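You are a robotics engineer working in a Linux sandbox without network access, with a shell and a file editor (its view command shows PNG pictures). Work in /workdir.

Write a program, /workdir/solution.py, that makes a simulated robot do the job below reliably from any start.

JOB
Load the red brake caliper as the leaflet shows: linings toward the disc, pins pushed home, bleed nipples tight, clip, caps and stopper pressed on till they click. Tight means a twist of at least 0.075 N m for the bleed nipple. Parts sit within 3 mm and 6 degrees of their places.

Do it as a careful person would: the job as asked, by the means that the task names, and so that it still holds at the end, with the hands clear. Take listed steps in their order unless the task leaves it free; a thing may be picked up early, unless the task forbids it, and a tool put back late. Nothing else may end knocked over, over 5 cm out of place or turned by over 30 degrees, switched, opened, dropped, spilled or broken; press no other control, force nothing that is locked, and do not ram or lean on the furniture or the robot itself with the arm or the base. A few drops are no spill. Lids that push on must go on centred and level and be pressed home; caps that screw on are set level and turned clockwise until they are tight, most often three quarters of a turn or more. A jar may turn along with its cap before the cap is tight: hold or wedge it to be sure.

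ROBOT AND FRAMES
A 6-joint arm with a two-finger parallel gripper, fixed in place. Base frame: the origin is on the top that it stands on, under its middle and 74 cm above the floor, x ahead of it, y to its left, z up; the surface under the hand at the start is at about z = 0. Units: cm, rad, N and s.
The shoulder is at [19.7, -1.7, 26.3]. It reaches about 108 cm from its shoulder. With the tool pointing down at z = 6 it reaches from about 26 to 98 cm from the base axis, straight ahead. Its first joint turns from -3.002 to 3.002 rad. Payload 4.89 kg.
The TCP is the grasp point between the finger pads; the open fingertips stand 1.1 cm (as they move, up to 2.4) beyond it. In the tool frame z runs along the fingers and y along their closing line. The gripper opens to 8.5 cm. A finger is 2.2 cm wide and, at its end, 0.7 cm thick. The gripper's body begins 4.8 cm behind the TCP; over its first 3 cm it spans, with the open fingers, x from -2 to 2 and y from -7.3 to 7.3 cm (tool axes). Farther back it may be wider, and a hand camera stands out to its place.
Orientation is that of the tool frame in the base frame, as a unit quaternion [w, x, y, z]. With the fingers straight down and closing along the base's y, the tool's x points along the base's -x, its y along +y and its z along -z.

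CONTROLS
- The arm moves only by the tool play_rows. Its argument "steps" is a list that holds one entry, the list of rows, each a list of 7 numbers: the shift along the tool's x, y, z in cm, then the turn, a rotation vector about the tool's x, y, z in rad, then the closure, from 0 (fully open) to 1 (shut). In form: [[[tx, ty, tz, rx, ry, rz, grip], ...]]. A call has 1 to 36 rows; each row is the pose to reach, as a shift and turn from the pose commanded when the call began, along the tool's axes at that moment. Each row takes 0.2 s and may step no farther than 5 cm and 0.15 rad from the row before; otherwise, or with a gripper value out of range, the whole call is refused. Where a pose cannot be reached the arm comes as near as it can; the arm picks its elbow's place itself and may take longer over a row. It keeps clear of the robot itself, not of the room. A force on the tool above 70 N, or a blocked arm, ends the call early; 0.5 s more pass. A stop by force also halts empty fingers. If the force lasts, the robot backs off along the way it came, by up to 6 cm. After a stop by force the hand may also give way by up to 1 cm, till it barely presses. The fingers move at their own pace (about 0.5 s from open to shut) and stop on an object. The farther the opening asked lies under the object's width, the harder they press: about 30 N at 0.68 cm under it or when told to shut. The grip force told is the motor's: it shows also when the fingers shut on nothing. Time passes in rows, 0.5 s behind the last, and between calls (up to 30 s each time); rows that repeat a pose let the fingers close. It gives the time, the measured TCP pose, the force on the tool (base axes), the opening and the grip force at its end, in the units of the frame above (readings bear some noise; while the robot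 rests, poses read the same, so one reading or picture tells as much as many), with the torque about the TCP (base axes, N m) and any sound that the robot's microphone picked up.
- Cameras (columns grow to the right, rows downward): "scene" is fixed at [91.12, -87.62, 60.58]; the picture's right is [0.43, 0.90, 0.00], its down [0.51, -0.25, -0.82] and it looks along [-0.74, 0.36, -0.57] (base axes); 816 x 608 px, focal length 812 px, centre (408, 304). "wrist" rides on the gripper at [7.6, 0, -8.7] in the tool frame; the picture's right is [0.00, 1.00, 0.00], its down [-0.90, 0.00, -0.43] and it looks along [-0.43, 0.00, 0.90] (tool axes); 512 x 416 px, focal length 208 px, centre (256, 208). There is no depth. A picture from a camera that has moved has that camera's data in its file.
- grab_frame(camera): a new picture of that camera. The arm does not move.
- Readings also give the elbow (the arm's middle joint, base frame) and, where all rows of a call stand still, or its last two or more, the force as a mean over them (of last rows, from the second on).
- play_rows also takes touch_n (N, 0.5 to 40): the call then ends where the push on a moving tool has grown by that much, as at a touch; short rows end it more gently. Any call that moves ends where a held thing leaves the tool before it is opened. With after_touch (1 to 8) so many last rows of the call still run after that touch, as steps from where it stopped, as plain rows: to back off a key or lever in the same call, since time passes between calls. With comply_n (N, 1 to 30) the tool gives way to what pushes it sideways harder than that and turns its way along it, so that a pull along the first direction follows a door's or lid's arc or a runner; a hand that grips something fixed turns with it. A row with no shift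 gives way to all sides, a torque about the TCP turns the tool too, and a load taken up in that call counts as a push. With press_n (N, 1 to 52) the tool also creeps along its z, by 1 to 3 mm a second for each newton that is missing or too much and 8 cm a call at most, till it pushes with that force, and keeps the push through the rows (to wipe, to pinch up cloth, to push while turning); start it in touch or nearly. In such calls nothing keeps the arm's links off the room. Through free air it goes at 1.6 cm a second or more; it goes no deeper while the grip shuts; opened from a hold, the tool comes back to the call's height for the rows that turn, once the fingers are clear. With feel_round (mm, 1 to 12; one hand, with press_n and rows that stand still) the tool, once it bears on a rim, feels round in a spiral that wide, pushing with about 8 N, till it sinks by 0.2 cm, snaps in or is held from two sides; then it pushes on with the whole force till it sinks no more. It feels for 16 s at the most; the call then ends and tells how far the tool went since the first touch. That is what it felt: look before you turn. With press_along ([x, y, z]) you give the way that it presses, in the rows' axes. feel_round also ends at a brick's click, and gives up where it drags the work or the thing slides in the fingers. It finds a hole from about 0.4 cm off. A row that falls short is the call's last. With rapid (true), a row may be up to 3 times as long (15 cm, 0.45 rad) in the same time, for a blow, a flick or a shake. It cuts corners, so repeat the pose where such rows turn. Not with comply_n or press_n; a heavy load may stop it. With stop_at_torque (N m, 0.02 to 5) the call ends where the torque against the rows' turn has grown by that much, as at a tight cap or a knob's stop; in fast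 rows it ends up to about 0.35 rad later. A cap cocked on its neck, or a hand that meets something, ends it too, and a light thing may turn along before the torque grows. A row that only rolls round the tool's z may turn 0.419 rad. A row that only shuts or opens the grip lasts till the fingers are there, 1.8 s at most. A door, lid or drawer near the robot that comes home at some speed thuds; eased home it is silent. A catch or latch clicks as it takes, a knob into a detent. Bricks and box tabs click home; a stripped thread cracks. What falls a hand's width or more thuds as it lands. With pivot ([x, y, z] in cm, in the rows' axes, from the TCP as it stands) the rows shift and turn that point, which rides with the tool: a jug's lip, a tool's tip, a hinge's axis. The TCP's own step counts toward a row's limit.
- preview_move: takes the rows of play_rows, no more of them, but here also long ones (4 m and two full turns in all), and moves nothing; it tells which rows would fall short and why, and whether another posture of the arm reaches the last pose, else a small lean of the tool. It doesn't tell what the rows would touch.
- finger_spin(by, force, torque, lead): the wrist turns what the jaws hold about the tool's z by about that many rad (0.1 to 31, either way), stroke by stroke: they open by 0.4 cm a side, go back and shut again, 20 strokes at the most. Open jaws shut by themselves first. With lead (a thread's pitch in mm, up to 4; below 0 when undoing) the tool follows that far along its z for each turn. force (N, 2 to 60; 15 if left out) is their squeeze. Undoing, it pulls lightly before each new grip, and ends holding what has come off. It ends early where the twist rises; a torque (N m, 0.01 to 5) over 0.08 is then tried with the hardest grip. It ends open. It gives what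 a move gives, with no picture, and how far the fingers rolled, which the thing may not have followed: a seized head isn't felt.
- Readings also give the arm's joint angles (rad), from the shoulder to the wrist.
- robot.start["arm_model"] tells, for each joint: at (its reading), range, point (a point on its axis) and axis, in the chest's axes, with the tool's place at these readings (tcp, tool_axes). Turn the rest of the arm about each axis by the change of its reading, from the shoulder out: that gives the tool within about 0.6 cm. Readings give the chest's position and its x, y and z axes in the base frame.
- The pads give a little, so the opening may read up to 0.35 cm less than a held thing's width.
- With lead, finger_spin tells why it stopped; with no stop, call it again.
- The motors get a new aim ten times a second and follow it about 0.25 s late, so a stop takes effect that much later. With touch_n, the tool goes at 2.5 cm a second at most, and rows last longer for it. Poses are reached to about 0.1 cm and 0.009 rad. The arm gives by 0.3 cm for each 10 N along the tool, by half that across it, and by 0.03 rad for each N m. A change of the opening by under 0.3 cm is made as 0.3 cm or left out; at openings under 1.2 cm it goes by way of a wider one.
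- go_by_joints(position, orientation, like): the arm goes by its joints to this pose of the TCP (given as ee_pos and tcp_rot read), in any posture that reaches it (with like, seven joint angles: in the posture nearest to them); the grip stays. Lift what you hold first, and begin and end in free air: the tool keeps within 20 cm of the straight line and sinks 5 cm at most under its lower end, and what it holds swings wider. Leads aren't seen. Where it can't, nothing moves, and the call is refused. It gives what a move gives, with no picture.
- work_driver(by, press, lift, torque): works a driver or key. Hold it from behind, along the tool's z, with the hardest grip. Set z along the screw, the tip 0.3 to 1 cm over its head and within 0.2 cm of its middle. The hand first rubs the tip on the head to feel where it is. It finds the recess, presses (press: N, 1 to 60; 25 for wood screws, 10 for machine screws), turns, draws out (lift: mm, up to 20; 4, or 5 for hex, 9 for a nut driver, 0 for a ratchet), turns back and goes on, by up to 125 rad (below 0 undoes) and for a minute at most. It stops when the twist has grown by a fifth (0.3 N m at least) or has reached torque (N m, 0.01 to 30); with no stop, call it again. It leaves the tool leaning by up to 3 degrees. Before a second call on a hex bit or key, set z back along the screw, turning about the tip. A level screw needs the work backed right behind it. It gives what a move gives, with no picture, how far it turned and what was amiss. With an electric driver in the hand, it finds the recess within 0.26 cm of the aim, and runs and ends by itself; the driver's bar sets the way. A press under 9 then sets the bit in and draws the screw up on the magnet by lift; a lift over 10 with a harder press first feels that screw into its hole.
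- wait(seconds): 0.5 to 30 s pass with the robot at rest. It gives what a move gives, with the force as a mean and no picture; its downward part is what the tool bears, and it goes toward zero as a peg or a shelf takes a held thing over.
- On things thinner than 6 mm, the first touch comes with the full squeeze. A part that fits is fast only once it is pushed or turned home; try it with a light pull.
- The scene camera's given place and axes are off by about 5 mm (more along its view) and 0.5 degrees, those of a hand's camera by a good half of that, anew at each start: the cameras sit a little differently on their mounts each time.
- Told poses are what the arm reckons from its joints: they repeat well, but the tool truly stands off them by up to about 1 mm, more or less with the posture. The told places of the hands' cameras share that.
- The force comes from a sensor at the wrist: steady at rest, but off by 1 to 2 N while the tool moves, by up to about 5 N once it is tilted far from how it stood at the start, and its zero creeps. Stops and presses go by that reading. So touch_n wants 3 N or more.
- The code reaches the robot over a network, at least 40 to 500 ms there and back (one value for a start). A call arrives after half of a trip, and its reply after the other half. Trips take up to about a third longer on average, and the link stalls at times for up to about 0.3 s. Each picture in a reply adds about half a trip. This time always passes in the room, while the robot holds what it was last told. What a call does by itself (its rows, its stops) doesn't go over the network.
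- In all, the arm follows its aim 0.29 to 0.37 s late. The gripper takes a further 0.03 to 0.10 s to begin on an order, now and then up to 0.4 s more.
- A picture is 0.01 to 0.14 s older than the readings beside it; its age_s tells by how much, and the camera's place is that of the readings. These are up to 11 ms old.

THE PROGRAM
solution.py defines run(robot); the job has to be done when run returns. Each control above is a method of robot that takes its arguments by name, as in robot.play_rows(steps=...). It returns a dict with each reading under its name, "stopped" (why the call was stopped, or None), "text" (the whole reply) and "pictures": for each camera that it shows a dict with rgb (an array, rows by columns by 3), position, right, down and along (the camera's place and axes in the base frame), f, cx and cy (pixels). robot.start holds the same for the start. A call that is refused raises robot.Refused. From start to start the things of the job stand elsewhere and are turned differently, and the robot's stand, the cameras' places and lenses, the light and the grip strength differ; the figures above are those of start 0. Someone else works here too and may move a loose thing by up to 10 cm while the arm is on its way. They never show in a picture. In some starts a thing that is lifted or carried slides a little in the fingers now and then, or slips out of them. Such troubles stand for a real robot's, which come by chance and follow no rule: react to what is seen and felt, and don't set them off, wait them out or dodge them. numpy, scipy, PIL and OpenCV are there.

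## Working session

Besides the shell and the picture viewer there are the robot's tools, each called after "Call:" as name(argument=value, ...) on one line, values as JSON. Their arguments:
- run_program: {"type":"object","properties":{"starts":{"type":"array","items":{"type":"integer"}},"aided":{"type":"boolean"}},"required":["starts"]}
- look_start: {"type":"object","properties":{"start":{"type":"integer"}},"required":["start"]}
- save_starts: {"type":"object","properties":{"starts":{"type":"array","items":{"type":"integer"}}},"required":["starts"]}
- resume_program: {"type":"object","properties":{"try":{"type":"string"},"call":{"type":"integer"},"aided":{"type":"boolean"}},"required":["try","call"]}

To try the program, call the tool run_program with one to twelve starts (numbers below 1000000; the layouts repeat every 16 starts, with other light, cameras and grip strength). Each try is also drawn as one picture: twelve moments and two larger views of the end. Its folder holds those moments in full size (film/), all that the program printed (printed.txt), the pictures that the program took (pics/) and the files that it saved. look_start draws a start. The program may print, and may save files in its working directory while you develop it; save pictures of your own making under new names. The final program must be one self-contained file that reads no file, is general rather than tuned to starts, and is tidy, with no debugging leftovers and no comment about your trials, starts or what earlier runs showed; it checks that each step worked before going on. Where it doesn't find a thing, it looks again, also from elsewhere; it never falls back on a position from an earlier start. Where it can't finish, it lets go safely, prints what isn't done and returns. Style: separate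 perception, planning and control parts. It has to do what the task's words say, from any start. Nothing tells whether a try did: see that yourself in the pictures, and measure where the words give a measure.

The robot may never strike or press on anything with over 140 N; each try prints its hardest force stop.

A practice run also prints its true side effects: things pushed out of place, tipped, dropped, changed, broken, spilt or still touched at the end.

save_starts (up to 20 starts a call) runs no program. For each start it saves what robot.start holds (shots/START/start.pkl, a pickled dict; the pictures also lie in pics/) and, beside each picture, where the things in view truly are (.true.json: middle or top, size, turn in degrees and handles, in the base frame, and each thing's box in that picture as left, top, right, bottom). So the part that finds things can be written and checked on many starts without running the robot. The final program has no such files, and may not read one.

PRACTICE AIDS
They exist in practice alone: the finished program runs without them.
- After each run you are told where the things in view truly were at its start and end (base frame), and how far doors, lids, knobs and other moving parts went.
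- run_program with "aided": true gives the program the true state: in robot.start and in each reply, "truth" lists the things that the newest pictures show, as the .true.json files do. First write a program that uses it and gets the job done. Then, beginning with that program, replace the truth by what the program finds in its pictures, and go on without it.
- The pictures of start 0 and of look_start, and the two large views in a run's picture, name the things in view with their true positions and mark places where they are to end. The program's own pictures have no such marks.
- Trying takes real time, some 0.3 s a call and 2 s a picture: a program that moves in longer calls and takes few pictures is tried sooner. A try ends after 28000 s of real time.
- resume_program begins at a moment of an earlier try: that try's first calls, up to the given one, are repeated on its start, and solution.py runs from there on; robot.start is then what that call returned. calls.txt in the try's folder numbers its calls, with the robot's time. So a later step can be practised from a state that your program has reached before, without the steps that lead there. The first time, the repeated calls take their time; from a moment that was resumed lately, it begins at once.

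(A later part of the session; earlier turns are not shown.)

```bash
cd /workdir; cat src/38_world.py src/40_plan.py
```

```text
class Part:
    """A part, its last known pose if it has been seen, its seat and the way into that."""

    def __init__(self, kind):
        self.kind, self.shape = kind, kind.shape
        self.pose = self.seat = self.way = None
        self.fast = False       # whether it was felt to go home
        self.done = False       # whether it was then also found in its seat
        self.misses = []        # the widths of the grips that failed to hold it

    def gap(self):
        """How far the part stands before its seat; infinite if it is not on its way in."""
        if self.pose is None:
            return np.inf
        offset = origin(self.seat - self.pose)
        gap = dot(offset, self.way)
        turns = inverse(self.seat) @ self.pose @ self.kind.symmetries
        if (length(offset - gap * self.way) > 0.35 or not -0.35 < gap < self.kind.entry - 0.15
                or length(untwist(turns)[:, 3:]).min() > 16 * DEG):
            return np.inf
        return gap


def best_fit(shape, windows, poses, spread):
    """The pose out of many that best explains the pictures, drawn onto them, and its rating."""
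    clues = [Clues(window, shape) for window in windows]
    pose = refine(clues, poses[merit(clues, poses)[0].argmax()], spread)
    support, most = merit(clues, pose[None])
    return pose, support[0] / most[0]


def looseness(pose, slack, *motions):
    """The covariance of a pose that is a little loose all round and freer in some motions."""
    spread = np.diag([slack] * 3 + [slack / 3] * 3) ** 2
    for pivot, glide, axis in motions:
        motion = np.r_[glide + np.cross(axis, origin(pose) - pivot), axis]
        spread += np.outer(motion, motion)
    return spread


def levelled(kind, pose, terrain):
    """The pose close to a given one in which a part lies on a level top, if there is one."""
    for rest in kind.rests:
        turned = pose @ kind.symmetries
        ups = rotate(turned, rest[2, :3])
        nearest = ups[:, 2].argmax()
        level = nudge(turned[nearest], np.r_[0, 0, 0, np.cross(ups[nearest], Z)])
        feet = transform(level, np.r_[kind.shape.corners, kind.shape.skin[:, :3]])
        floor = feet[:, 2] - terrain.above(feet, terrain.height)
        if ups[nearest, 2] > np.cos(12 * DEG) and np.ptp(floor) < 0.05:
            yield shift(0, 0, floor[0] + rest[2, 3] - level[2, 3]) @ level


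class World:
    """What is known of the bench, of the parts and of the cameras."""

    def __init__(self, bench):
        self.mount, self.table, self.overview = np.eye(4), None, None
        self.parts = [Part(kind) for kind in KINDS for _ in kind.seats]
        self.place_bench(bench)

    def place_bench(self, pose):
        """Expects the larger parts in their racks and the leaflet anywhere behind the caliper."""
        self.bench, self.leaflet = Body(BENCH, pose), Body(LEAFLET_ZONE, pose)
        for kind in KINDS:
            for part, seat in zip(self.of(kind), kind.seats):
                part.seat, part.way = pose @ seat, rotate(pose, kind.way)
            for part, store in zip(self.of(kind), kind.stores):
                part.pose = pose @ store

    def of(self, kind):
        return [part for part in self.parts if part.kind is kind]

    def free_stores(self, part):
        """The racks for a part that no other part stands in."""
        return [store for store in (self.bench.pose @ store for store in part.kind.stores)
                if all(length(origin(store - other.pose)) > 3 for other in self.bodies(part))]

    def bodies(self, without=None):
        return [self.bench, self.leaflet] + [part for part in self.parts
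                                             if part is not without and part.pose is not None]

    def terrain(self, without=None):
        return Terrain(self.bench.pose, self.bodies(without))

    def learn_bench(self, views):
        """Fits the bench and the wrist camera, and notes the table's colour. Rates the fit."""
        self.mount, agreement = calibrate(views, self.bench, self.bodies()[2:])
        self.place_bench(self.bench.pose)
        self.table = table_colour(views, self.bench.pose)
        for view in views:
            view.table = self.table
        return agreement

    def learn_scene(self, view):
        """Fits the scene camera to the known bench."""
        seen_at, rating = spot_bench(view)
        if rating > 0.3 and length(origin(self.bench.pose - seen_at)) < 6:
            view.camera = shift(origin(self.bench.pose - seen_at)) @ view.camera
        for reach in (6, 4, 3, 2, 2):
            seen = Body(BENCH, self.bench.pose)
            polish(seen, [([view.expect(self.bodies())], reach)],
                   np.diag([0.5] * 3 + [0.004] * 3) ** 2)
            view.camera = self.bench.pose @ inverse(seen.pose) @ view.camera
        view.table, self.overview = table_colour([view], self.bench.pose), view

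    def fallen(self, part):
        """A part's pose once it has sunk onto what lies under it."""
        terrain = self.terrain(part)
        drop = terrain.above(transform(part.pose, part.shape.feet), terrain.narrowed).min()
        return shift(0, 0, -max(drop, 0)) @ part.pose

    def candidates(self, part, views, count):
        """Poses at which the pictures may show a part, the likeliest first, and their ratings."""
        bodies, terrain, shape = self.bodies(part), self.terrain(part), part.shape
        fits = [examine(shape, views, bodies, terrain, spot, 0.25 * shape.radius)
                for spot in sightings(shape, views, bodies, terrain, count)]
        return sorted((fit for fit in fits if fit[1] > 0.1), key=lambda fit: -fit[1])

    def fit_in_place(self, part, views, poses, spread):
        """The best of some poses of a part, and a rating; none if it is out of sight."""
        reach = part.shape.radius + np.ptp(origin(poses), axis=0).max() / 2 + 1
        windows = best_views(views, origin(poses).mean(0), reach, self.bodies(part), 4, share=-1)
        return best_fit(part.shape, windows, poses, spread) if windows else (poses[0], None)

    def habits(self, part, pose):
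        """The usual ways for a part to rest near a pose: in its seat, in a rack, or level.

        Each is a set of poses, their covariance, and how much doubt is allowed in their favour.
        """
        kind, still = part.kind, np.zeros(3)
        if length(origin(part.pose - part.seat)) < kind.entry + part.shape.radius:
            gaps = np.arange(-0.1, kind.entry, 0.1)[:, None, None]
            rolls = turn(Z, np.arange(0, 60 if part.shape is NIPPLE else 1, 10) * DEG)
            yield ((shift(-gaps * part.way) @ part.seat @ rolls).reshape(-1, 4, 4),
                   looseness(part.seat, 0.12), 0.2 * kind.clarity * (part.gap() < np.inf))
        for store in self.free_stores(part):
            runner = rotate(store, Z if part.shape is PIN else X)
            if length(np.cross(origin(pose - store), runner)) < 2.5:
                yield store[None], looseness(store, 0.015), 0.04 + 0.06 / kind.clarity
                yield (shift(np.arange(-3, 3.01, 0.1)[:, None] * runner) @ store,
                       looseness(store, 0.015, (still, 0.1 * runner, still)), 0.06 / kind.clarity)
        for level in levelled(kind, pose, self.terrain(part)):
            yield level[None], looseness(level, 0.005, (still, 0.2 * X, still), (still, 0.2 * Y, still),
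                                         (origin(level), still, 0.1 * Z)), 0.06

    def fit_lying(self, part, views):
        """A part's pose near its last one, and a rating."""
        pose, rating = examine(part.shape, views, self.bodies(part), self.terrain(part),
                               origin(part.pose), 0.25 * part.shape.radius, [part.pose])
        fits = [(pose, rating)]
        for poses, spread, favour in self.habits(part, part.pose if pose is None else pose):
            usual, support = self.fit_in_place(part, views, poses, spread)
            fits.append((usual, (support or 0) + favour))
        return max(fits, key=lambda fit: fit[1])

    def fit_held(self, part, views, tool, grasp):
        """The pose of the part in the hand, and a rating.

        It is taken to have slid or swung down under its weight only if that shows clearly.
        """
        pads, shape = tool @ shift(0, 0, fingertip(grasp.width) - 0.5), part.shape
        windows = [view.window(origin(pads), 2 * shape.radius + 2) for view in views]
        windows = [window.expect(self.bodies(part)) for window in windows if window]
        falls = unit(-np.array([grasp.tool, tool])[:, 2, :3] * (1, 0, 1))
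        slides = shift(np.arange(0, 1.01, 0.1)[:, None, None] * falls).reshape(-1, 1, 4, 4)
        levers = np.cross(origin(inverse(pads) @ part.pose), falls)[:, 1] * (shape.radius > 4)
        swings = turn(Y, np.r_[0, np.outer(levers, np.arange(0.004, 0.12, 0.004)).ravel()])
        rolls = turn(Z, np.array([0, 30] if shape is NIPPLE else [0]) * DEG)
        poses = (pads @ slides @ swings @ inverse(pads) @ part.pose).reshape(-1, 4, 4)
        support, most = merit([Clues(window, shape) for window in windows],
                              (poses[:, None] @ rolls).reshape(-1, 4, 4))
        ratings = (support / most[0]).reshape(len(poses), -1).max(1)
        corners = transform(poses[[0, ratings.argmax()]], shape.corners)
        pixels = max(length(np.subtract(*view.project(corners)[0])).max() for view in windows)
        best = ratings.argmax() if pixels > 3.6 and ratings.max() > max(ratings[0] + 0.12, 0.25) else 0
        return poses[best], ratings[best]

# ======================================================================================
# Planning
# ======================================================================================

OPEN = 8.5
POINTING_DOWN = turn(X, np.pi)


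def upright(position, heading):
    """Tool poses that point straight down, with the camera toward the heading."""
    return shift(position) @ turn(Z, heading) @ POINTING_DOWN


def tilt(tools):
    return np.arccos(np.clip(-tools[..., 2, 2], -1, 1))


class Kinematics:
    """Closed-form postures of the arm: elbow up, wrist ahead of the forearm."""
    MAST = np.array([-9, -16, 0])

    def __init__(self, start):
        model, chest = start["arm_model"], np.array(start["chest position"])
        used = np.any(model["axis"], axis=1)
        axes, points = unit(np.array(model["axis"])[used]), np.array(model["point"])[used] + chest
        wrist = points[4] + axes[4] * dot(points[5] - points[4], axes[4])
        self.limits, self.shoulder = np.array(model["range"])[used], points[0]
        self.offset = dot(wrist - points[0], axes[1])
        self.upper, self.fore, self.link = length(np.cross(
            [points[2] - points[1], points[3] - points[2], wrist - points[3]], axes[1]))
        self.hand = length(model["tcp"] + chest - wrist)
        self.axes, self.points, self.used, self.start = axes, points, used, start

    def tool(self, joints):
        """The tool's pose at some joint readings."""
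        pose, angles = np.eye(4), (joints - self.start["joint angles"])[self.used]
        for axis, point, angle in zip(self.axes, self.points, angles):
            pose = pose @ shift(point) @ turn(axis, angle) @ shift(-point)
        return pose @ tool_pose(self.start)

    def unfolding(self, joints):
        """Short hops of the joints that bring an elbow from behind round the mast and up."""
        stops = ((joints[0], -1.25, 0.95), (0, -1.25, 0.95), (0, -0.1, 1.5))
        for swing, lean, bend in stops if joints[1] < -1 else ():
            goal = np.r_[swing, lean, 0, bend, lean + bend, joints[5:]]
            yield from np.linspace(joints, goal, int(np.abs(goal - joints).max() / 0.4) + 2)[1:]
            joints = goal

    def posture(self, tools):
        """For tool poses: the reach to spare (cm), the wrist's roll, and points on the links."""
        along = tools[..., :3, 2]
        wrist = origin(tools) - self.hand * along
        radial = wrist - self.shoulder
        radius = np.maximum(length(radial[..., :2]), self.offset)
        swing = np.arctan2(radial[..., 1], radial[..., 0]) - np.arcsin(self.offset / radius)
        outward = np.stack([np.cos(swing), np.sin(swing), 0 * swing], -1)
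        across = np.cross(Z, outward)
        link = unit(np.cross(along, across))
        knuckle = wrist - self.link * link
        ahead, up = dot(knuckle - self.shoulder, outward), knuckle[..., 2] - self.shoulder[2]
        bend = np.arccos(np.clip((ahead ** 2 + up ** 2 - self.upper ** 2 - self.fore ** 2)
                                 / (2 * self.upper * self.fore), -1, 1))
        lean = np.arctan2(ahead, up) - np.arctan2(self.fore * np.sin(bend),
                                                  self.upper + self.fore * np.cos(bend))
        pitch = lean + bend + np.arctan2(link[..., 2], dot(link, outward))
        roll = np.arctan2(dot(tools[..., :3, 0], np.cross(link, along)),
                          -dot(tools[..., :3, 0], link))
        joints = np.stack([swing, lean, bend, pitch, np.arccos(dot(along, across)), roll], -1)
        room = np.minimum(joints - self.limits[:, 0], self.limits[:, 1] - joints)
        forearm = knuckle - self.offset * across
        to_mast = (self.MAST - self.shoulder)[:2]
        nearest = np.clip(outward[..., :2] @ to_mast, self.upper * np.sin(lean), ahead)
        camera = origin(tools) + 8 * (tools[..., :3, 0] - along)
        spare = np.min([(room - (0.05, 0.05, 0.15, 0.05, 0.05, 0.05)).min(-1) * 20,
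                        length(nearest[..., None] * outward[..., :2] - to_mast) - 10.3,
                        length((camera - self.MAST)[..., :2]) - 19, ahead - 16, radius - 27,
                        (3.35 - bend - 0.3 * pitch) * 20, (0.88 - np.abs(dot(along, across))) * 20], 0)
        links = np.stack([wrist + 5 * along, wrist, knuckle, (knuckle + forearm) / 2, forearm], -2)
        return spare, roll, links


@lru_cache(maxsize=None)
def hand_points(opening):
    """Points on the fingers, closely set, and points on the rest of the hand."""
    fingers = [solid for solid in gripper(opening).solids if solid.corners[:, 2].max() > -0.5]
    rest = [solid for solid in gripper(opening).solids if solid not in fingers]
    close = np.concatenate([np.r_[solid.corners, solid.skin_samples(0.45)[:, :3]]
                            for solid in fingers]
                           + [solid.edge_samples(0.25)[:, :3] for solid in fingers[::2]])
    wide = np.concatenate([np.r_[solid.corners, solid.skin_samples(1.1)[:, :3]] for solid in rest])
    return close, wide[wide[:, 2] > -15]


class Terrain:
    """A map of how high things stand on the bench, also widened by several margins."""
    CELL, REACH = 0.1, np.array([54, 40])
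    MARGINS = np.array([0, 0.1, 0.2, 0.4, 0.7, 1.2])

    def __init__(self, bench, bodies):
        self.bench, self.to_map = bench, shift(*self.REACH, 0) @ inverse(bench)
        self.height = np.zeros(np.round(2 * self.REACH / self.CELL).astype(int), np.float32)
        for body in [Body(NEIGHBOURS, bench), *bodies]:
            for solid in body.shape.solids:
                self._raise(self.to_map @ body.pose, solid)

    def _raise(self, pose, solid):
        corners = transform(pose, solid.corners)
        cells = corners[:, 1::-1] / self.CELL - 0.5
        left, top, width, height = cv2.boundingRect(np.round(cells).astype(np.int32))
        rows = np.arange(max(top, 0), min(top + height, self.height.shape[0]))
        cols = np.arange(max(left, 0), min(left + width, self.height.shape[1]))
        if not (len(rows) and len(cols)):
            return
        inside = np.zeros((len(rows), len(cols)), np.uint8)
        outline = cv2.convexHull(np.round((cells - (cols[0], rows[0])) * 16).astype(np.int32))
        cv2.fillConvexPoly(inside, outline, 1, shift=4)
        roof = np.full(inside.shape, corners[:, 2].max())
        normals = rotate(pose, solid.planes[:, :3])
        for (a, b, c), gap in zip(normals, solid.planes[:, 3] - normals @ origin(pose)):
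            if c > 0.2:
                roof = np.minimum(roof, -((a * (rows[:, None] + 0.5) + b * (cols + 0.5))
                                          * self.CELL + gap) / c)
        patch = self.height[rows[0]:rows[-1] + 1, cols[0]:cols[-1] + 1]
        np.maximum(patch, roof * inside, out=patch, casting="unsafe")

    @cached_property
    def widened(self):
        layers, layer = [], self.height
        for step in range(round(self.MARGINS[-1] / self.CELL) + 1):
            if np.isclose(self.MARGINS, step * self.CELL).any():
                layers.append(layer)
            layer = cv2.dilate(layer, cv2.getStructuringElement(
                cv2.MORPH_RECT if step % 2 else cv2.MORPH_CROSS, (3, 3)))
        return layers

    @cached_property
    def arm_layer(self):
        return ndimage.maximum_filter(self.height, 90) + 5

    @cached_property
    def narrowed(self):
        return cv2.erode(self.height, np.ones((5, 5), np.uint8))

    def room(self, level):
        """A layer that tells how far it is to anything higher than a level."""
        return ndimage.distance_transform_edt(self.height <= level) * self.CELL

    def _cells(self, points):
        points = transform(self.to_map, points.reshape(-1, 3)).reshape(points.shape)
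        cells = np.clip((points[..., :2] / self.CELL).astype(int), 0,
                        np.subtract(self.height.shape, 1))
        return cells[..., 0] * self.height.shape[1] + cells[..., 1], points[..., 2]

    def above(self, points, layer):
        """How far points stand over one of the layers."""
        cells, heights = self._cells(points)
        return heights - layer.ravel()[cells]

    def grade(self, poses, points, headroom):
        """How many of the margins some points keep at each pose; none means that they collide."""
        def kept(poses):
            cells, heights = self._cells(transform(poses, points))
            return sum((heights - layer.ravel()[cells]).min(-1) > headroom for layer in self.widened)

        return in_batches(kept, poses, 100000 // len(points))


class Planner:
    """Finds postures, paths and viewpoints that keep clear of the terrain."""

    def __init__(self, start):
        self.arm, self.shunned = Kinematics(start), []
        view = View(start["pictures"]["wrist"])
        self.lens = inverse(tool_pose(start)) @ view.told
        self.sight = View(start["pictures"]["wrist"], mount=inverse(view.told) @ self.lens)
        hidden = self.sight.render([Body(gripper(OPEN), np.eye(4))])[1] == HAND
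        self.clear_pixels = ndimage.distance_transform_edt(np.pad(~hidden, 1))[1:-1, 1:-1]

    def headroom(self, terrain, tools, opening, load=None):
        """How far the hand, its load and the arm stand over whatever is near them."""
        close, wide = hand_points(opening)
        points = np.r_[close[::6], wide[::2]]
        if load is not None:
            points = np.r_[points, transform(load.pose, load.shape.corners),
                           transform(load.pose, load.shape.skin[::4, :3])]
        hand = in_batches(lambda some: terrain.above(transform(some, points),
                                                     terrain.widened[-1]).min(-1), tools)
        return np.minimum(hand, terrain.above(self.arm.posture(tools)[2], terrain.arm_layer).min(-1))

    def line(self, start, goal, stride=4.0):
        """Poses along a straight line; the tool turns the way that the wrist allows."""
        ends = np.array([start, goal])
        swings = unit(np.cross(-Z, ends[:, :3, 2])) * tilt(ends)[:, None]
        level = inverse(twist(np.c_[0 * swings, swings])) @ ends
        headings = np.arctan2(level[:, 1, 0], level[:, 0, 0])
        short = (headings[1] - headings[0] + np.pi) % (2 * np.pi) - np.pi
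        for spin in (short, short - np.copysign(2 * np.pi, short)):
            count = max(length(origin(goal) - origin(start)) / stride,
                        np.hypot(spin, length(swings[1] - swings[0])) / 0.135, 1)
            t = np.linspace(0, 1, int(np.ceil(count)) + 1)[:, None]
            path = twist(np.c_[origin(start) * (1 - t) + origin(goal) * t,
                               swings[0] * (1 - t) + swings[1] * t])
            path = path @ upright((0, 0, 0), headings[0] + spin * t[:, 0])
            if np.abs(np.diff(self.arm.posture(path)[1])).max() < 1:
                break
        return path[1:]

    def routes(self, terrain, start, goal, opening, load=None):
        """Ways to a pose: straight if that is free, else up, across and down, or by a detour."""
        def join(stops, stride=4.0):
            legs = [self.line(a, b, stride) for a, b in zip(stops, stops[1:])]
            return np.concatenate([np.r_[leg, leg[-1:]] for leg in legs])

        def lacking(stops):
            return 1.2 - self.headroom(terrain, join(stops, 1.5), opening, load).min()

        if lacking([start, goal]) <= 0 and self.arm.posture(self.line(start, goal))[0].min() > -0.5:
            yield join([start, goal])
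        top = max(start[2, 3], goal[2, 3])
        first, last = [shift(0, 0, top - end[2, 3]) @ end for end in (start, goal)]
        hub = origin(terrain.bench @ shift(0, -14, top))
        for stops in ([first, last], [first, rigid(first[:3, :3], origin(last)), last],
                      [first, rigid(last[:3, :3], origin(first)), last],
                      [first, rigid(first[:3, :3], hub), rigid(last[:3, :3], hub), last]):
            lift = shift(0, 0, max(lacking(stops), 0))
            path = join([start, *lift @ np.array(stops), goal])
            if self.arm.posture(path)[0].min() > min(self.arm.posture(start)[0], 0) - 1:
                yield path

    def distaste(self, tools):
        """A cost for tool poses close to those that went wrong before."""
        cost = np.zeros(tools.shape[:-2])
        for other in self.shunned:
            apart = length(origin(tools) - origin(other)) / 2 + length(
                (tools - other)[..., :3, :3].reshape(cost.shape + (9,))) / 0.6
            cost += 4 * np.exp(-apart ** 2)
        return cost

    def allows(self, terrain, tools):
        """Which poses the open hand can take up in free air."""
        good = (self.arm.posture(tools)[0] > 0.5) & (self.distaste(tools) < 1)
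        good[good] = self.headroom(terrain, tools[good], OPEN) > 1.5
        return good

    def lookouts(self, start):
        """Poses high above the table, in an arc round the robot that begins near the hand."""
        bearings = np.linspace(1.3, -1.3, 5) * np.copysign(1, start[1, 3])
        return turn(Z, bearings) @ upright((55, 0, 45), np.pi)

    def aimed(self, frame, heading, pitch, distance):
        """The tool pose whose camera looks at the origin of a frame; angles are in degrees."""
        return (frame @ upright((0, 0, 0), heading * DEG) @ turn(Y, pitch * DEG)
                @ shift(-origin(self.lens @ shift(0, 0, distance))))

    def viewpoints(self, terrain, cover, start, spots, heights, count, whole):
        """Tool poses that show the spots from near by and from different sides.

        `cover` is what may hide them. With `whole`, pictures that hold them all are preferred.
        """
        low, high = spots.min(0) - 9, spots.max(0) + 9
        places = np.array(list(itertools.product(*np.linspace(low[:2], high[:2], 9).T, heights)))
        places[:, 2] += spots[:, 2].mean()
        sights = places[:, None] - spots
        rays = spots + np.linspace(0.02, 0.6, 24)[:, None, None, None] * sights
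        seen = cover.above(rays, cover.height).min(0) > 0
        tools = upright(places, circle(12)[:, None]) @ shift(-origin(self.lens))
        good = self.allows(terrain, tools)
        if not good.any():
            raise Lost("found no place to look from")
        tools, place = tools[good], np.nonzero(good)[1]
        pixels = self.sight.project(transform(inverse(tools), spots))[0]
        cols, rows = np.moveaxis(np.clip(pixels, 0, self.sight.size - 1).astype(int), -1, 0)
        framed = self.clear_pixels[rows, cols] > 10
        worth = framed * (seen[place] + 0.02) * (12 / length(sights[place])) ** 2
        if whole:
            worth *= framed.mean(1, keepdims=True) ** 4
        sights = unit(sights[place])
        gains = (np.eye(3) - sights[..., None] * sights[..., None, :]) * worth[..., None, None]
        rolls = self.arm.posture(tools)[1] - self.arm.posture(start)[1]
        known, chosen = 0.03 * np.eye(3), []
        for _ in range(count):
            effort = 0.3 / count * np.abs(rolls[:, None] - np.r_[0, rolls[chosen]]).min(1)
            best = np.argmax(np.log(np.linalg.det(known + gains)).mean(1) - effort)
            known, gains[place == place[best]] = known + gains[best], 0
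            chosen.append(best)
        chosen.sort(key=lambda index: rolls[index])
        return tools[chosen if abs(rolls[chosen[0]]) < abs(rolls[chosen[-1]]) else chosen[::-1]]
```

```bash
cd /workdir; cat src/42_grips.py src/50_hand.py
```

```text
@dataclass
class Grasp:
    """How to take a part."""
    tool: np.ndarray
    held: np.ndarray            # the part's pose in the tool frame
    width: float
    opening: float


@dataclass
class Place:
    """Where to let go of a part, and how to get it there."""
    pose: np.ndarray
    toll: float                 # the cost of what is left to do from there
    way: np.ndarray
    run_up: float               # from how far before it the part is moved by feel
    caught: float               # how far before it the part may come to a stop
    gap: float | None = None    # None where the part is only laid down for a better grip


class GripPlanner:
    """Chooses how to take a part so that it can be put in, by way of the table if need be."""
    NARROWNESS = np.array([np.inf, 6, 3, 1.2, 0.3, 0, 0])

    def __init__(self, planner, world, part):
        self.planner, self.terrain, self.stores = planner, world.terrain(part), world.free_stores(part)
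        self.kind, self.seat, self.way = kind, seat, way = part.kind, part.seat, part.way
        (self.grips, self.widths, flaws), self.stages = kind.grips, []
        self.flaws = flaws + 2.5 * (self.widths[:, None] == part.misses).sum(1)
        self.seats = [Place(shift(-gap * way) @ seat, 3 * (gap - kind.releases[0]), way,
                            kind.entry + 0.6 - gap, kind.caught - gap, gap) for gap in kind.releases]

    def crowding(self, terrain, tools, opening):
        """A cost for how close the hand comes to anything."""
        close, wide = hand_points(round(opening, 2))
        fingers = terrain.grade(tools, close, 0.07)
        cost, free = self.NARROWNESS[fingers], fingers > 0
        body = terrain.grade(tools[free], wide, 0.35)
        cost[free] += self.NARROWNESS[np.maximum(body - 1, np.minimum(body, 1))]
        return cost

    def strain(self, tools, level=1):
        """A cost for slanted poses, and for those at the end of the arm's reach."""
        cost = 0.6 * (tilt(tools) / (45 * DEG)) ** 2 + level * (tools[..., 2, 1] / 0.26) ** 2
        spare, _, links = self.planner.arm.posture(tools)
        spare = np.minimum(spare, self.planner.arm.posture(shift(0, 0, 7) @ tools)[0])
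        clear = self.terrain.above(links, self.terrain.arm_layer).min(-1) > 0
        cost += np.clip(2 - spare, 0, 2) + self.planner.distaste(tools)
        return np.where(clear & (spare > 0), cost, np.inf)

    def costs(self, grips, widths, pose, around=None):
        """Per grip and symmetry: the cost of holding the part at a pose, and the best opening.

        To take the part, the open fingers have to keep clear of the terrain `around` it.
        """
        terrain, level, plays = self.terrain, *((1, (0.7, 1.4)) if around else (4, (0.5,)))
        tools = pose @ self.kind.symmetries @ grips[:, None]
        costs, openings = np.full(tools.shape[:2], np.inf), np.zeros(tools.shape[:2])
        fair = (tilt(tools) < 66 * DEG) & (np.abs(tools[..., 2, 1]) < 0.6 / level)
        for width in np.unique(widths):
            tips = list(itertools.product((-1.1, 1.1), (-width / 2, width / 2), [fingertip(width)]))
            chosen = fair & (widths == width)[:, None]
            chosen[chosen] = terrain.grade(tools[chosen], np.array(tips), 0.07) > 0
            costs[chosen] = self.strain(tools[chosen], level)
            chosen &= costs < np.inf
            choices = np.clip(width + np.array(plays), 1.3, OPEN)
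            opened = np.array([self.crowding(around or terrain, tools[chosen], choice)
                               for choice in choices])
            costs[chosen] += np.maximum(self.crowding(terrain, tools[chosen], width), opened.min(0))
            openings[chosen] = choices[opened.argmin(0)]
        return costs, openings

    def free_spot(self):
        """A bare place on the table in front of the caliper."""
        spots = transform(self.terrain.bench, np.mgrid[-14:18, -20:-11, :1].reshape(3, -1).T)
        room = self.terrain.above(spots, -self.terrain.room(0))
        return spots[np.argmax(np.minimum(room, 7) - 0.03 * length(spots - origin(self.seat)))]

    def resting_places(self):
        """Where the part can be laid down: on the table, or in one of its racks that is free."""
        kind, spot = self.kind, self.free_spot()
        places = [Place(shift(spot + fall * Z) @ turn(Z, heading) @ rest, 3 * fall, -Z, 1.2, 1.1)
                  for rest in kind.rests for fall in (0, 0.5)
                  for heading in circle(1 if kind.turns > 2 and rest[2, 2] > 0.9 else 8)]
        return places + [Place(store, 0, -Z, 2.6, 0.9) for store in self.stores]

    def add_stages(self, ahead):
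        """Adds resting places. Tells for each grip what then lies ahead of it at the least."""
        grips, widths, flaws, places = self.grips, self.widths, self.flaws, self.resting_places()
        falls = np.array([place.toll for place in places])
        holds, takes = (np.array([self.costs(grips, widths, shift(0, 0, -sunk) @ place.pose)[0].min(1)
                                  for place, sunk in zip(places, sinks)])
                        for sinks in (0 * falls, falls / 3))
        for _ in range(3):
            tolls = 4 + falls + (takes + flaws + ahead).min(1)
            ahead = np.minimum(ahead, (holds + tolls[:, None]).min(0))
        self.stages = [replace(place, toll=toll) for place, toll in zip(places, tolls)]
        return ahead

    def direct_costs(self):
        """For each grip, the cost of putting the part straight into its seat."""
        return np.min([self.costs(self.grips, self.widths, place.pose)[0].min(1) + place.toll
                       for place in self.seats], 0)

    def grasp(self, pose, around):
        """The best way to take the part from a pose, or None."""
        grips, widths, flaws = self.grips, self.widths, self.flaws
        if self.kind.turns > 2:
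            pose = pose @ turn(Z, np.arctan2(pose[2, 1], pose[2, 0]))
        costs, openings = self.costs(grips, widths, pose, around)
        first = costs.min(1) + flaws
        if first.min() == np.inf:
            return None
        ahead = self.direct_costs()
        if (first + ahead).min() > first.min() + (ahead + flaws).min() + 4:
            ahead = self.add_stages(ahead)
        best = np.argmin(first + ahead)
        if first[best] + ahead[best] == np.inf:
            return None
        turned = costs[best].argmin()
        return Grasp(pose @ self.kind.symmetries[turned] @ grips[best], inverse(grips[best]),
                     widths[best], openings[best, turned])

    def place(self, grasp, places):
        """The best of some places for a part as it now sits in the hand, or None."""
        costs = np.array([self.costs(inverse(grasp.held)[None], np.array([grasp.width]),
                                     place.pose)[0][0] + place.toll for place in places])
        best, turned = np.unravel_index(costs.argmin(), costs.shape)
        if costs.min() == np.inf:
            return None
        return replace(places[best], pose=places[best].pose @ self.kind.symmetries[turned])

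    def rest(self, grasp):
        """The best place to lay the part down as it now sits in the hand, or None."""
        if not self.stages:
            self.add_stages(self.direct_costs())
        return self.place(grasp, self.stages)

    def way_in(self, place):
        """The poses through which the part goes to a place, from where it can meet nothing."""
        gap, aside = self.kind.lead_in
        if place.gap is None or not aside:
            return [shift(-place.run_up * place.way) @ place.pose, place.pose]
        across = self.terrain.bench[:3, 1]
        aside *= across * np.sign(origin(self.seat - self.terrain.bench) @ across)
        return [shift(aside - back * place.way) @ place.pose
                for back in (place.run_up, gap - place.gap)] + [place.pose]

    def offsets(self, way):
        """Sideways shifts to try where the part meets a rim, the smallest first."""
        across = np.array([np.cross(self.terrain.bench[:3, 0], way), self.terrain.bench[:3, 0]])
        return np.concatenate([radius * rotate(turn(Z, circle(count)), X)[:, :2] @ across
                               for radius, count in ((0, 1), (0.13, 6), (0.26, 10), (0.39, 12))])

    def easiest(self, tools, opening):
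        """The least crowded and least strained of some tool poses."""
        costs = (self.strain(tools) + np.minimum(self.crowding(self.terrain, tools, opening), 50)
                 + 0.15 * self.planner.arm.posture(tools)[1] ** 2)
        if costs.min() == np.inf:
            raise Trouble(f"cannot reach the {self.kind.name}")
        return tools[costs.argmin()]

    def over(self, point, opening):
        """A pose from straight above, with the fingertips at a point."""
        tools = self.terrain.bench[:3, :3] @ upright((0, 0, 0), circle(24))[:, :3, :3]
        return self.easiest(rigid(tools, point) @ shift(0, 0, -fingertip(opening)), opening)

    def poke(self):
        """The pose in which the shut fingers touch the part when it is home."""
        crown = origin(self.seat @ shift(0, 0, self.kind.crown))
        if self.way[2] < -0.5:
            return self.over(crown, 0)
        heading = np.arctan2(self.way[1], self.way[0])
        return self.easiest(upright(crown - 1.1 * self.way + (fingertip(0) - 0.7) * Z,
                                    heading + circle(2)), 0)


# ======================================================================================
# Control
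# ======================================================================================

def tool_pose(reply):
    return rigid(Rotation.from_quat(np.roll(reply["tcp_rot"], -1)).as_matrix(), reply["ee_pos"])


class Hand:
    """Sends motions to the robot and keeps its latest readings."""

    def __init__(self, robot):
        self.robot, self.clicks = robot, 0
        self._read(robot.start)
        self.aim, self.asked, self.unloaded = self.pose, min(self.opening, OPEN), self.force

    def _read(self, reply):
        self.pose, self.opening = tool_pose(reply), reply["opening"]
        self.force, self.stopped = np.array(reply["ft_force"]), reply["stopped"]
        self.joints = np.array(reply["joint angles"])
        self.clicks += any(word in str(reply.get("heard")) for word in ("snap", "click"))
        self.short = any(key.startswith("out of reach") for key in reply)

    def _call(self, control, **arguments):
        try:
            reply = getattr(self.robot, control)(**arguments)
        except self.robot.Refused as refusal:
            raise Trouble(f"the robot refused a move: {refusal}") from None
        self._read(reply)
        if self.stopped and "left the tool" in self.stopped:
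            self.aim = self.pose
            raise Slipped("it slipped out of the fingers")
        return reply

    def body(self):
        return Body(gripper(round(min(self.opening, OPEN), 1)), self.pose)

    def picture(self, camera):
        return self.robot.grab_frame(camera=camera)["pictures"][camera]

    def play(self, path, **options):
        """Follows a path. Tells whether it got to the end of it."""
        path, closure = np.array(path), float(np.clip(1 - self.asked / OPEN, 0, 1))
        while len(path):
            rows = untwist(inverse(self.aim) @ path[:36])
            count = np.argmax(np.r_[length(rows[:, 3:]) > 2.6, True])
            self._call("play_rows", steps=[[row + [closure] for row in rows[:count].tolist()]],
                       **options)
            if "on the row's line" in str(self.stopped):
                way = unit(origin(path[count - 1] - self.aim))
                self.aim = shift(way * dot(origin(self.pose - self.aim), way)) @ self.aim
                return False
            if self.stopped or self.short:
                self.aim = self.pose
                return False
            self.aim, path = path[count - 1], path[count:]
        return True

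    def glide(self, goal, stride=1.0, **options):
        """Moves along a straight line. Tells whether it got there."""
        step = untwist(inverse(self.aim) @ goal)
        count = int(max(length(step[:3]) / stride, length(step[3:]) / 0.1)) + 1
        return self.play(self.aim @ twist(np.linspace(0, step, count + 1)[1:]), **options)

    def hop(self, pose, joints):
        """Goes to a pose by the joints, in the posture nearest to the given one."""
        orientation = np.roll(Rotation.from_matrix(pose[:3, :3]).as_quat(), 1)
        self._call("go_by_joints", position=origin(pose).tolist(),
                   orientation=orientation.tolist(), like=joints.tolist())
        self.aim = self.pose
        if self.stopped:
            raise Trouble(f"the arm was stopped on its way: {self.stopped}")

    def set_opening(self, opening):
        if opening != self.asked:
            self.asked = opening
            self.play([self.aim])

    def note_free_air(self):
        """Zeroes the force, and draws the aim, which every stop blurs, toward the measured pose."""
        self.aim = self.aim @ twist(0.25 * untwist(inverse(self.aim) @ self.pose))
        self.unloaded = self.force

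    def resistance(self, way):
        return dot(self.unloaded - self.force, way)

    def advance(self, goal, limit=4, stride=0.15):
        """Moves straight on till something resists with that force. Tells whether nothing did."""
        way = unit(origin(goal) - origin(self.aim))
        for _ in range(8):
            if self.glide(goal, stride, touch_n=limit) and self.resistance(way) < limit:
                return True
            if self.short:
                raise Trouble("the arm did not get to its place")
            ahead = dot(origin(goal) - origin(self.aim), way)
            self.glide(shift(min(0.1 + 0.04 * limit, ahead) * way) @ self.aim, 0.15)
            if self.resistance(way) > 0.8 * limit:
                break
        self.ease_off(way)
        return False

    def press(self, way, force):
        """Pushes on till it clicks or the force is reached. Tells how far it then had got."""
        clicks = self.clicks
        for _ in range(force // 3 + 8):
            if self.clicks > clicks or self.resistance(way) > force:
                break
            self.glide(shift(0.18 * way) @ self.aim, 0.1)
        deepest = self.pose
        self.ease_off(way)
        return deepest

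    def ease_off(self, way):
        """Takes back as much of the aim as the arm has not been able to follow."""
        lag = max(dot(origin(self.aim) - origin(self.pose), way), 0)
        self.glide(shift(-lag * way) @ self.aim, 0.3)

    def spin(self, angle, torque):
        """Screws in what lies between the jaws. Tells whether the torque came, and after how far."""
        reply = self._call("finger_spin", by=angle, force=15, torque=torque, lead=1.0)
        self.aim, self.asked = self.pose, self.opening
        return "rose to the torque" in str(self.stopped), abs(reply.get("fingers rolled", 0))
```

```bash
cd /workdir; cat src/52_scout.py src/54_job.py
```

```text
class Scout:
    """Moves the hand through free air and keeps the world up to date with its camera."""
    # Heading and pitch in degrees, and distance, of the views that calibrate the camera.
    ROUND_THE_CALIPER = ((-140, 0, 20), (-90, -18, 21), (-90, 25, 19), (0, -15, 22), (0, 45, 22),
                         (90, 45, 21), (120, 10, 20))
    SURE, LIKELY = 0.3, 0.18

    def __init__(self, hand, planner):
        self.hand, self.planner, self.world = hand, planner, None

    def travel(self, goal, terrain, load=None):
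        """Goes to a pose through free air."""
        hand = self.hand
        for _ in range(3):
            routes = self.planner.routes(terrain, hand.aim, goal, round(hand.opening, 1), load)
            path = next(routes, None)
            if path is None:
                break
            if hand.play(path):
                hand.note_free_air()
                return
            if hand.stopped:
                raise Trouble(f"the arm was stopped on its way: {hand.stopped}")
            hand.glide(shift(0, 0, 4) @ hand.pose, 2)
        self.planner.shunned.append(goal)
        raise Trouble("the arm did not get to its place")

    def withdraw(self):
        """Lifts the hand clear of the work, as far as the arm can."""
        with suppress(Trouble):
            self.hand.glide(shift(0, 0, max(25 - self.hand.aim[2, 3], 0)) @ self.hand.aim, 3)

    def view(self):
        hand, world = self.hand.body(), self.world
        return View(self.hand.picture("wrist"), [hand], world.mount, world.table)

    def side_view(self):
        hand, first = self.hand.body(), self.world.overview
        return View(self.hand.picture("scene"), [hand], inverse(first.told) @ first.camera,
                    first.table)

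    def tour(self, tools, terrain):
        """Pictures from those of the poses that can be reached."""
        views = []
        self.hand.set_opening(OPEN)
        for tool in tools:
            try:
                self.travel(tool, terrain)
            except Trouble:
                if self.hand.stopped:
                    raise
            else:
                views.append(self.view())
        if not views:
            raise Lost("found no place to look from")
        return views

    def look_at(self, spots, heights, count, part=None):
        """Pictures of some spots, or of the part that they outline."""
        terrain, cover = self.world.terrain(), self.world.terrain(part)
        spots = spots + np.maximum(0.5 - cover.above(spots, cover.height), 0)[:, None] * Z
        return self.tour(self.planner.viewpoints(terrain, cover, self.hand.pose, spots, heights,
                                                 count, part is not None), terrain)

    def close_ups(self, part, count=3):
        corners = transform(part.pose, part.shape.corners)
        octants = rotate(part.pose, np.array(list(itertools.product((-1, 1), repeat=3))))
        spots = np.r_[corners[np.argmax(corners @ octants.T, 0)], [origin(part.pose)]]
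        return self.look_at(spots, np.array([11.5, 14, 17, 21]) + 0.8 * part.shape.radius, count,
                            part)

    def sweep(self, frame, reach, heights, count):
        """Pictures of the table within some reach to each side of a frame."""
        grid = np.mgrid[-1:1:17j, -1:1:13j, :1].reshape(3, -1).T * (*reach, 0)
        spots = transform(frame, grid)
        return self.look_at(spots[within_bounds(self.world.bodies(), spots)], heights, count)

    def unfold(self):
        """Brings the arm into its working posture, by moves that the robot finds clear."""
        try:
            for joints in self.planner.arm.unfolding(self.hand.joints):
                self.hand.hop(self.planner.arm.tool(joints), joints)
        except Trouble as trouble:
            raise Trouble(f"the arm cannot get clear of its mast: {trouble}") from None

    def glimpses(self):
        """Pictures in which to seek the bench: from where the arm is, then from all round."""
        hand = self.hand
        for lookout in (None, *self.planner.lookouts(hand.pose)):
            if lookout is not None:
                hand.glide(shift(0, 0, lookout[2, 3] - hand.aim[2, 3]) @ hand.aim, 4)
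                hand.play(self.planner.line(hand.aim, lookout))
            yield from (View(hand.picture(camera)) for camera in ("scene", "wrist"))

    def round_the_caliper(self, pose):
        """Pictures of a supposed caliper from above and, if it is there, from close by."""
        self.world = World(pose)
        above = self.planner.aimed(pose @ shift(0, 0, 4), -90, 25, 38)
        top, = self.tour([shift(0, 0, max(32 - above[2, 3], 0)) @ above], self.world.terrain())
        pose, rating = spot_bench(top)
        if rating < self.SURE:
            raise Lost("the caliper is not there")
        self.world.place_bench(pose)
        terrain = self.world.terrain()
        tools = np.array([self.planner.aimed(pose @ shift(0, 0, 4), *outlook)
                          for outlook in self.ROUND_THE_CALIPER])
        return self.tour(tools[self.planner.allows(terrain, tools)], terrain) + [top]

    def find_bench(self):
        """Finds the caliper and fits both cameras to it. Gives the pictures taken of it."""
        overview = View(self.hand.picture("scene"))
        for glimpse in self.glimpses():
            pose, rating = spot_bench(glimpse)
            try:
                views = self.round_the_caliper(pose) if rating > self.SURE else []
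            except Lost:
                continue
            if views and self.world.learn_bench(views) > 0.35:
                self.world.learn_scene(overview)
                return views
        raise Trouble("cannot find the caliper")

    def survey(self):
        """Learns where the bench, the leaflet and the loose parts are."""
        views, world = self.find_bench(), self.world
        views += self.sweep(world.bench.pose @ shift(3, -1.5, 0), (30, 19.5), (22, 28), 8)
        world.leaflet = Body(LEAFLET, spot_leaflet(views, world.bench))
        for part in sorted(world.parts, key=lambda part: part.shape is CAP):
            if part.pose is None:
                part.pose = next((pose for pose, _ in world.candidates(part, views, 5)), None)

    def confirm(self, part):
        """Fits a part anew to close-ups of its last known place. Tells how sure that is."""
        try:
            pose, rating = self.world.fit_lying(part, self.close_ups(part))
        except Lost:
            return 0
        if rating > 0:
            part.pose = pose
        return rating / part.kind.clarity

    def guesses(self, part):
        """Poses that a part may have: its last one, those round about, then those anywhere."""
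        bench, sweeps = self.world.bench.pose, []
        if part.pose is not None:
            sweeps.append((rigid(bench[:3, :3], origin(part.pose) * (1, 1, 0)), (12, 12), (20, 26), 4))
            yield part.pose
        sweeps += [(bench @ shift(1, -5, 0), (41, 30), (22, 28), 12),
                   (bench @ shift(3, -1.5, 0), (32, 21), (16, 19), 14)]
        for sweep in sweeps:
            views = self.sweep(*sweep)
            fits = self.world.candidates(part, views, 4 + len(views) // 2)
            yield from (pose for pose, _ in fits[:3])

    def locate(self, part):
        """Finds a part's exact pose, wherever it has got to."""
        best, likeliest = self.LIKELY, None
        for part.pose in self.guesses(part):
            rating = self.confirm(part)
            if rating > self.SURE:
                return
            if rating > best:
                best, likeliest = rating, part.pose
        part.pose = likeliest
        if likeliest is None:
            raise Lost("cannot find it")


class Fitting:
    """The work of getting one part into its seat."""
    TRIES, TORQUE = 14, 0.18

    def __init__(self, scout, part):
        self.scout, self.hand, self.world = scout, scout.hand, scout.world
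        self.part, self.kind, self.seat = part, part.kind, part.seat
        self.way, self.grasp = part.way, None

    def planner(self):
        return GripPlanner(self.scout.planner, self.world, self.part)

    def carry_out(self):
        """Takes one step after the other with the part, till it is home.

        A part that is captive in the caliper is checked by touch, any other by sight as well.
        """
        part, self.part.done = self.part, False
        for _ in range(self.TRIES):
            try:
                if not (self.kind.captive and part.gap() < np.inf):
                    self.scout.locate(part)
                if part.gap() == np.inf:
                    self.transfer()
                elif part.fast and part.gap() < 0.3:
                    part.done = True
                    return
                else:
                    self.drive_home()
            except Lost:
                break
            except Trouble as trouble:
                print(f"{self.kind.name}: {trouble}")
                self.let_go()
        raise Trouble(f"could not fit the {self.kind.name}")

    def transfer(self):
        """Takes the part to its seat, or lays it down if it needs another grip."""
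        planner, self.part.fast = self.planner(), False
        grasp = planner.grasp(self.part.pose, self.world.terrain())
        if grasp is None:
            raise Trouble("found no way to take it")
        self.take(grasp)
        if not self.deliver(planner, lambda: planner.place(grasp, planner.seats + planner.stages)):
            self.scout.planner.shunned.append(grasp.tool)
            if not self.deliver(planner, lambda: planner.rest(grasp)):
                self.set_down(planner)
        self.let_go()

    def deliver(self, planner, choose):
        """Carries the part to the place chosen for its present hold. Tells whether it is there."""
        for _ in range(4):
            place = choose()
            if place is None:
                return False
            before = planner.way_in(place)[0] @ inverse(self.grasp.held)
            if not self.carry(shift(0, 0, 1.5) @ before, planner.terrain):
                return False
            if self.check_hold() < 0.25:
                break
        return self.insert(planner, place)

    def carry(self, tool, terrain):
        """Moves the hand with the part through free air. Tells whether it got there."""
        try:
            self.scout.travel(tool, terrain, Body(self.kind.shape, self.grasp.held))
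        except Slipped:
            raise
        except Trouble:
            return False
        return True

    def set_down(self, planner):
        """Lowers the part, turned as it is, till it touches: on a bare spot if it can get there."""
        hand = self.hand
        self.carry(shift(planner.free_spot() + 9 * Z - origin(hand.aim @ self.grasp.held)) @ hand.aim,
                   planner.terrain)
        hand.advance(shift(0, 0, -hand.aim[2, 3]) @ hand.aim, 5, 0.4)

    def take(self, grasp):
        hand, terrain = self.hand, self.world.terrain()
        lacking = 1 - self.scout.planner.headroom(terrain, grasp.tool[None], grasp.opening)[0]
        hand.set_opening(grasp.opening)
        self.scout.travel(shift(0, 0, max(lacking, 2)) @ grasp.tool, terrain)
        pose, rating = self.world.fit_in_place(self.part, [self.scout.view()], self.part.pose[None],
                                               looseness(self.part.pose, 0.12))
        if rating is not None and (rating < 0 or length(origin(pose - self.part.pose)) > 0.4):
            raise Trouble("it has been moved")
        self.lower(grasp.tool)
        hand.set_opening(0)
        self.grasp = grasp
        if not max(grasp.width - 0.55, 0.08) < hand.opening < grasp.width + 0.35:
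            self.scout.planner.shunned.append(grasp.tool)
            self.part.misses.append(grasp.width)
            raise Trouble("the fingers missed it")
        grasp.held = shift(dot(origin(grasp.tool - hand.pose), hand.pose[:3, :3].T) * (1, 0, 1)
                           ) @ grasp.held
        if not hand.advance(shift(0, 0, 2.5) @ hand.aim, 12, 0.4):
            raise Trouble("it is stuck")
        self.check_hold()

    def lower(self, tool):
        """Lowers the empty hand to a pose beside the part."""
        hand = self.hand
        if hand.advance(shift(0, 0, 1.5) @ tool, 5, 0.4):
            if hand.advance(tool) or hand.pose[2, 3] < tool[2, 3] + 0.12:
                return
        self.scout.planner.shunned.append(tool)
        raise Trouble("the fingers met something")

    def check_hold(self):
        """Measures how the part sits in the fingers. Tells how far it has moved there."""
        hand, grasp, part = self.hand, self.grasp, self.part
        part.pose = before = hand.pose @ grasp.held
        if hand.opening < max(grasp.width - 0.55, 0.08):
            raise Slipped("it is no longer in the fingers")
        if part.shape is SHIM:      # it stands edge-on to the wrist camera
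            return 0
        views = [self.scout.view()] + [self.scout.side_view() for _ in range(self.kind.captive)]
        part.pose, _ = self.world.fit_held(part, views, hand.pose, grasp)
        grasp.held = inverse(hand.pose) @ part.pose
        return length(transform(part.pose, part.shape.corners)
                      - transform(before, part.shape.corners)).max()

    def insert(self, planner, place):
        """Feels the part into a place, as far as the fingers can take it. Tells whether it went."""
        hand, kind, way, clicks = self.hand, self.kind, place.way, self.hand.clicks
        before, *goals = planner.way_in(place) @ inverse(self.grasp.held)
        if not hand.advance(before, 5, 0.4):
            return False
        aside = np.zeros(3)
        for goal in goals:
            for aside in aside + planner.offsets(way):
                hand.glide(shift(aside - dot(origin(goal - hand.aim), way) * way) @ goal, 0.15)
                free = hand.advance(shift(aside) @ goal, kind.nudge)
                if free or dot(origin(goals[-1] - hand.pose), way) < place.caught:
                    break
                hand.glide(shift(-0.25 * way) @ hand.aim)
            else:
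                hand.advance(shift(aside) @ before, 12, 0.4)
                return False
        if kind.clicks and place.gap == 0 and tilt(hand.pose) < 20 * DEG:
            hand.press(way, kind.push)
        self.part.fast = hand.clicks > clicks
        return True

    def let_go(self):
        """Opens the fingers, if they hold the part, and lifts the hand clear."""
        hand, grasp, part = self.hand, self.grasp, self.part
        if grasp is not None:
            part.pose, self.grasp = hand.pose @ grasp.held, None
            if part.gap() == np.inf:
                part.pose = self.world.fallen(part)
            hand.set_opening(float(np.clip(grasp.width + 0.5, 1.3, OPEN)))
        terrain = self.world.terrain()
        lacking = 1.5 - min(self.scout.planner.headroom(terrain, hand.aim[None], opening)[0]
                            for opening in (0, OPEN))
        clear = shift(0, 0, lacking) @ hand.aim
        for opening in (hand.asked, hand.asked + 0.6, hand.asked + 1.5, 0) if lacking > 0 else ():
            hand.set_opening(min(opening, OPEN))
            if hand.advance(clear, 12, 0.4):
                break

    def drive_home(self):
        planner = self.planner()
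        if self.kind.shape is NIPPLE:
            self.screw(planner.over(origin(self.seat) - 0.1 * Z, 2.6))
        else:
            self.poke(planner.poke())
        self.let_go()

    def poke(self, tool):
        """Pushes the part home with the shut fingers, and feels how far in it is."""
        hand, part, clicks = self.hand, self.part, self.hand.clicks
        before = shift(-(part.gap() + 0.8) * self.way) @ tool
        hand.set_opening(0)
        self.scout.travel(shift(0, 0, 2) @ before, self.world.terrain())
        if not hand.advance(before, 5, 0.4) and self.way[2] > -0.5:
            part.pose = shift(-1.5 * self.way) @ part.pose
            raise Trouble("the fingers met something")
        if hand.advance(shift(0.6 * self.way) @ tool) and hand.clicks == clicks:
            part.pose = None
            raise Trouble("it is not in its seat")
        gap = dot(origin(tool - hand.press(self.way, self.kind.push)), self.way)
        hand.glide(shift(-0.5 * self.way) @ hand.aim)
        part.pose = shift(-max(gap, 0) * self.way) @ self.seat
        part.fast = hand.clicks > clicks or gap < 0.15

    def screw(self, tool):
        """Turns the nipple till it is tight, and till it stays so at a second try."""
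        hand = self.hand
        hand.set_opening(2.6)
        self.scout.travel(shift(0, 0, 3.5) @ tool, self.world.terrain())
        self.lower(tool)
        for _ in range(8):
            tight, rolled = hand.spin(2 * np.pi, self.TORQUE)
            self.part.fast = tight and rolled < 0.5
            if self.part.fast:
                return
            hand.glide(rigid(hand.aim[:3, :3], origin(tool)))
        raise Trouble("it does not come tight")


def run(robot):
    """Fits the parts in the leaflet's order, then looks the uppermost ones over once more."""
    scout = Scout(Hand(robot), Planner(robot.start))
    try:
        scout.unfold()
        scout.survey()
        parts = scout.world.parts
        for part in parts + [part for part in parts if part.kind.clicks]:
            Fitting(scout, part).carry_out()
    except Trouble as trouble:
        parts = scout.world.parts if scout.world else [Part(kind) for kind in KINDS]
        print(f"Stopped: {trouble}. Not done:",
              ", ".join(part.kind.name for part in parts if not part.done))
    scout.withdraw()
```

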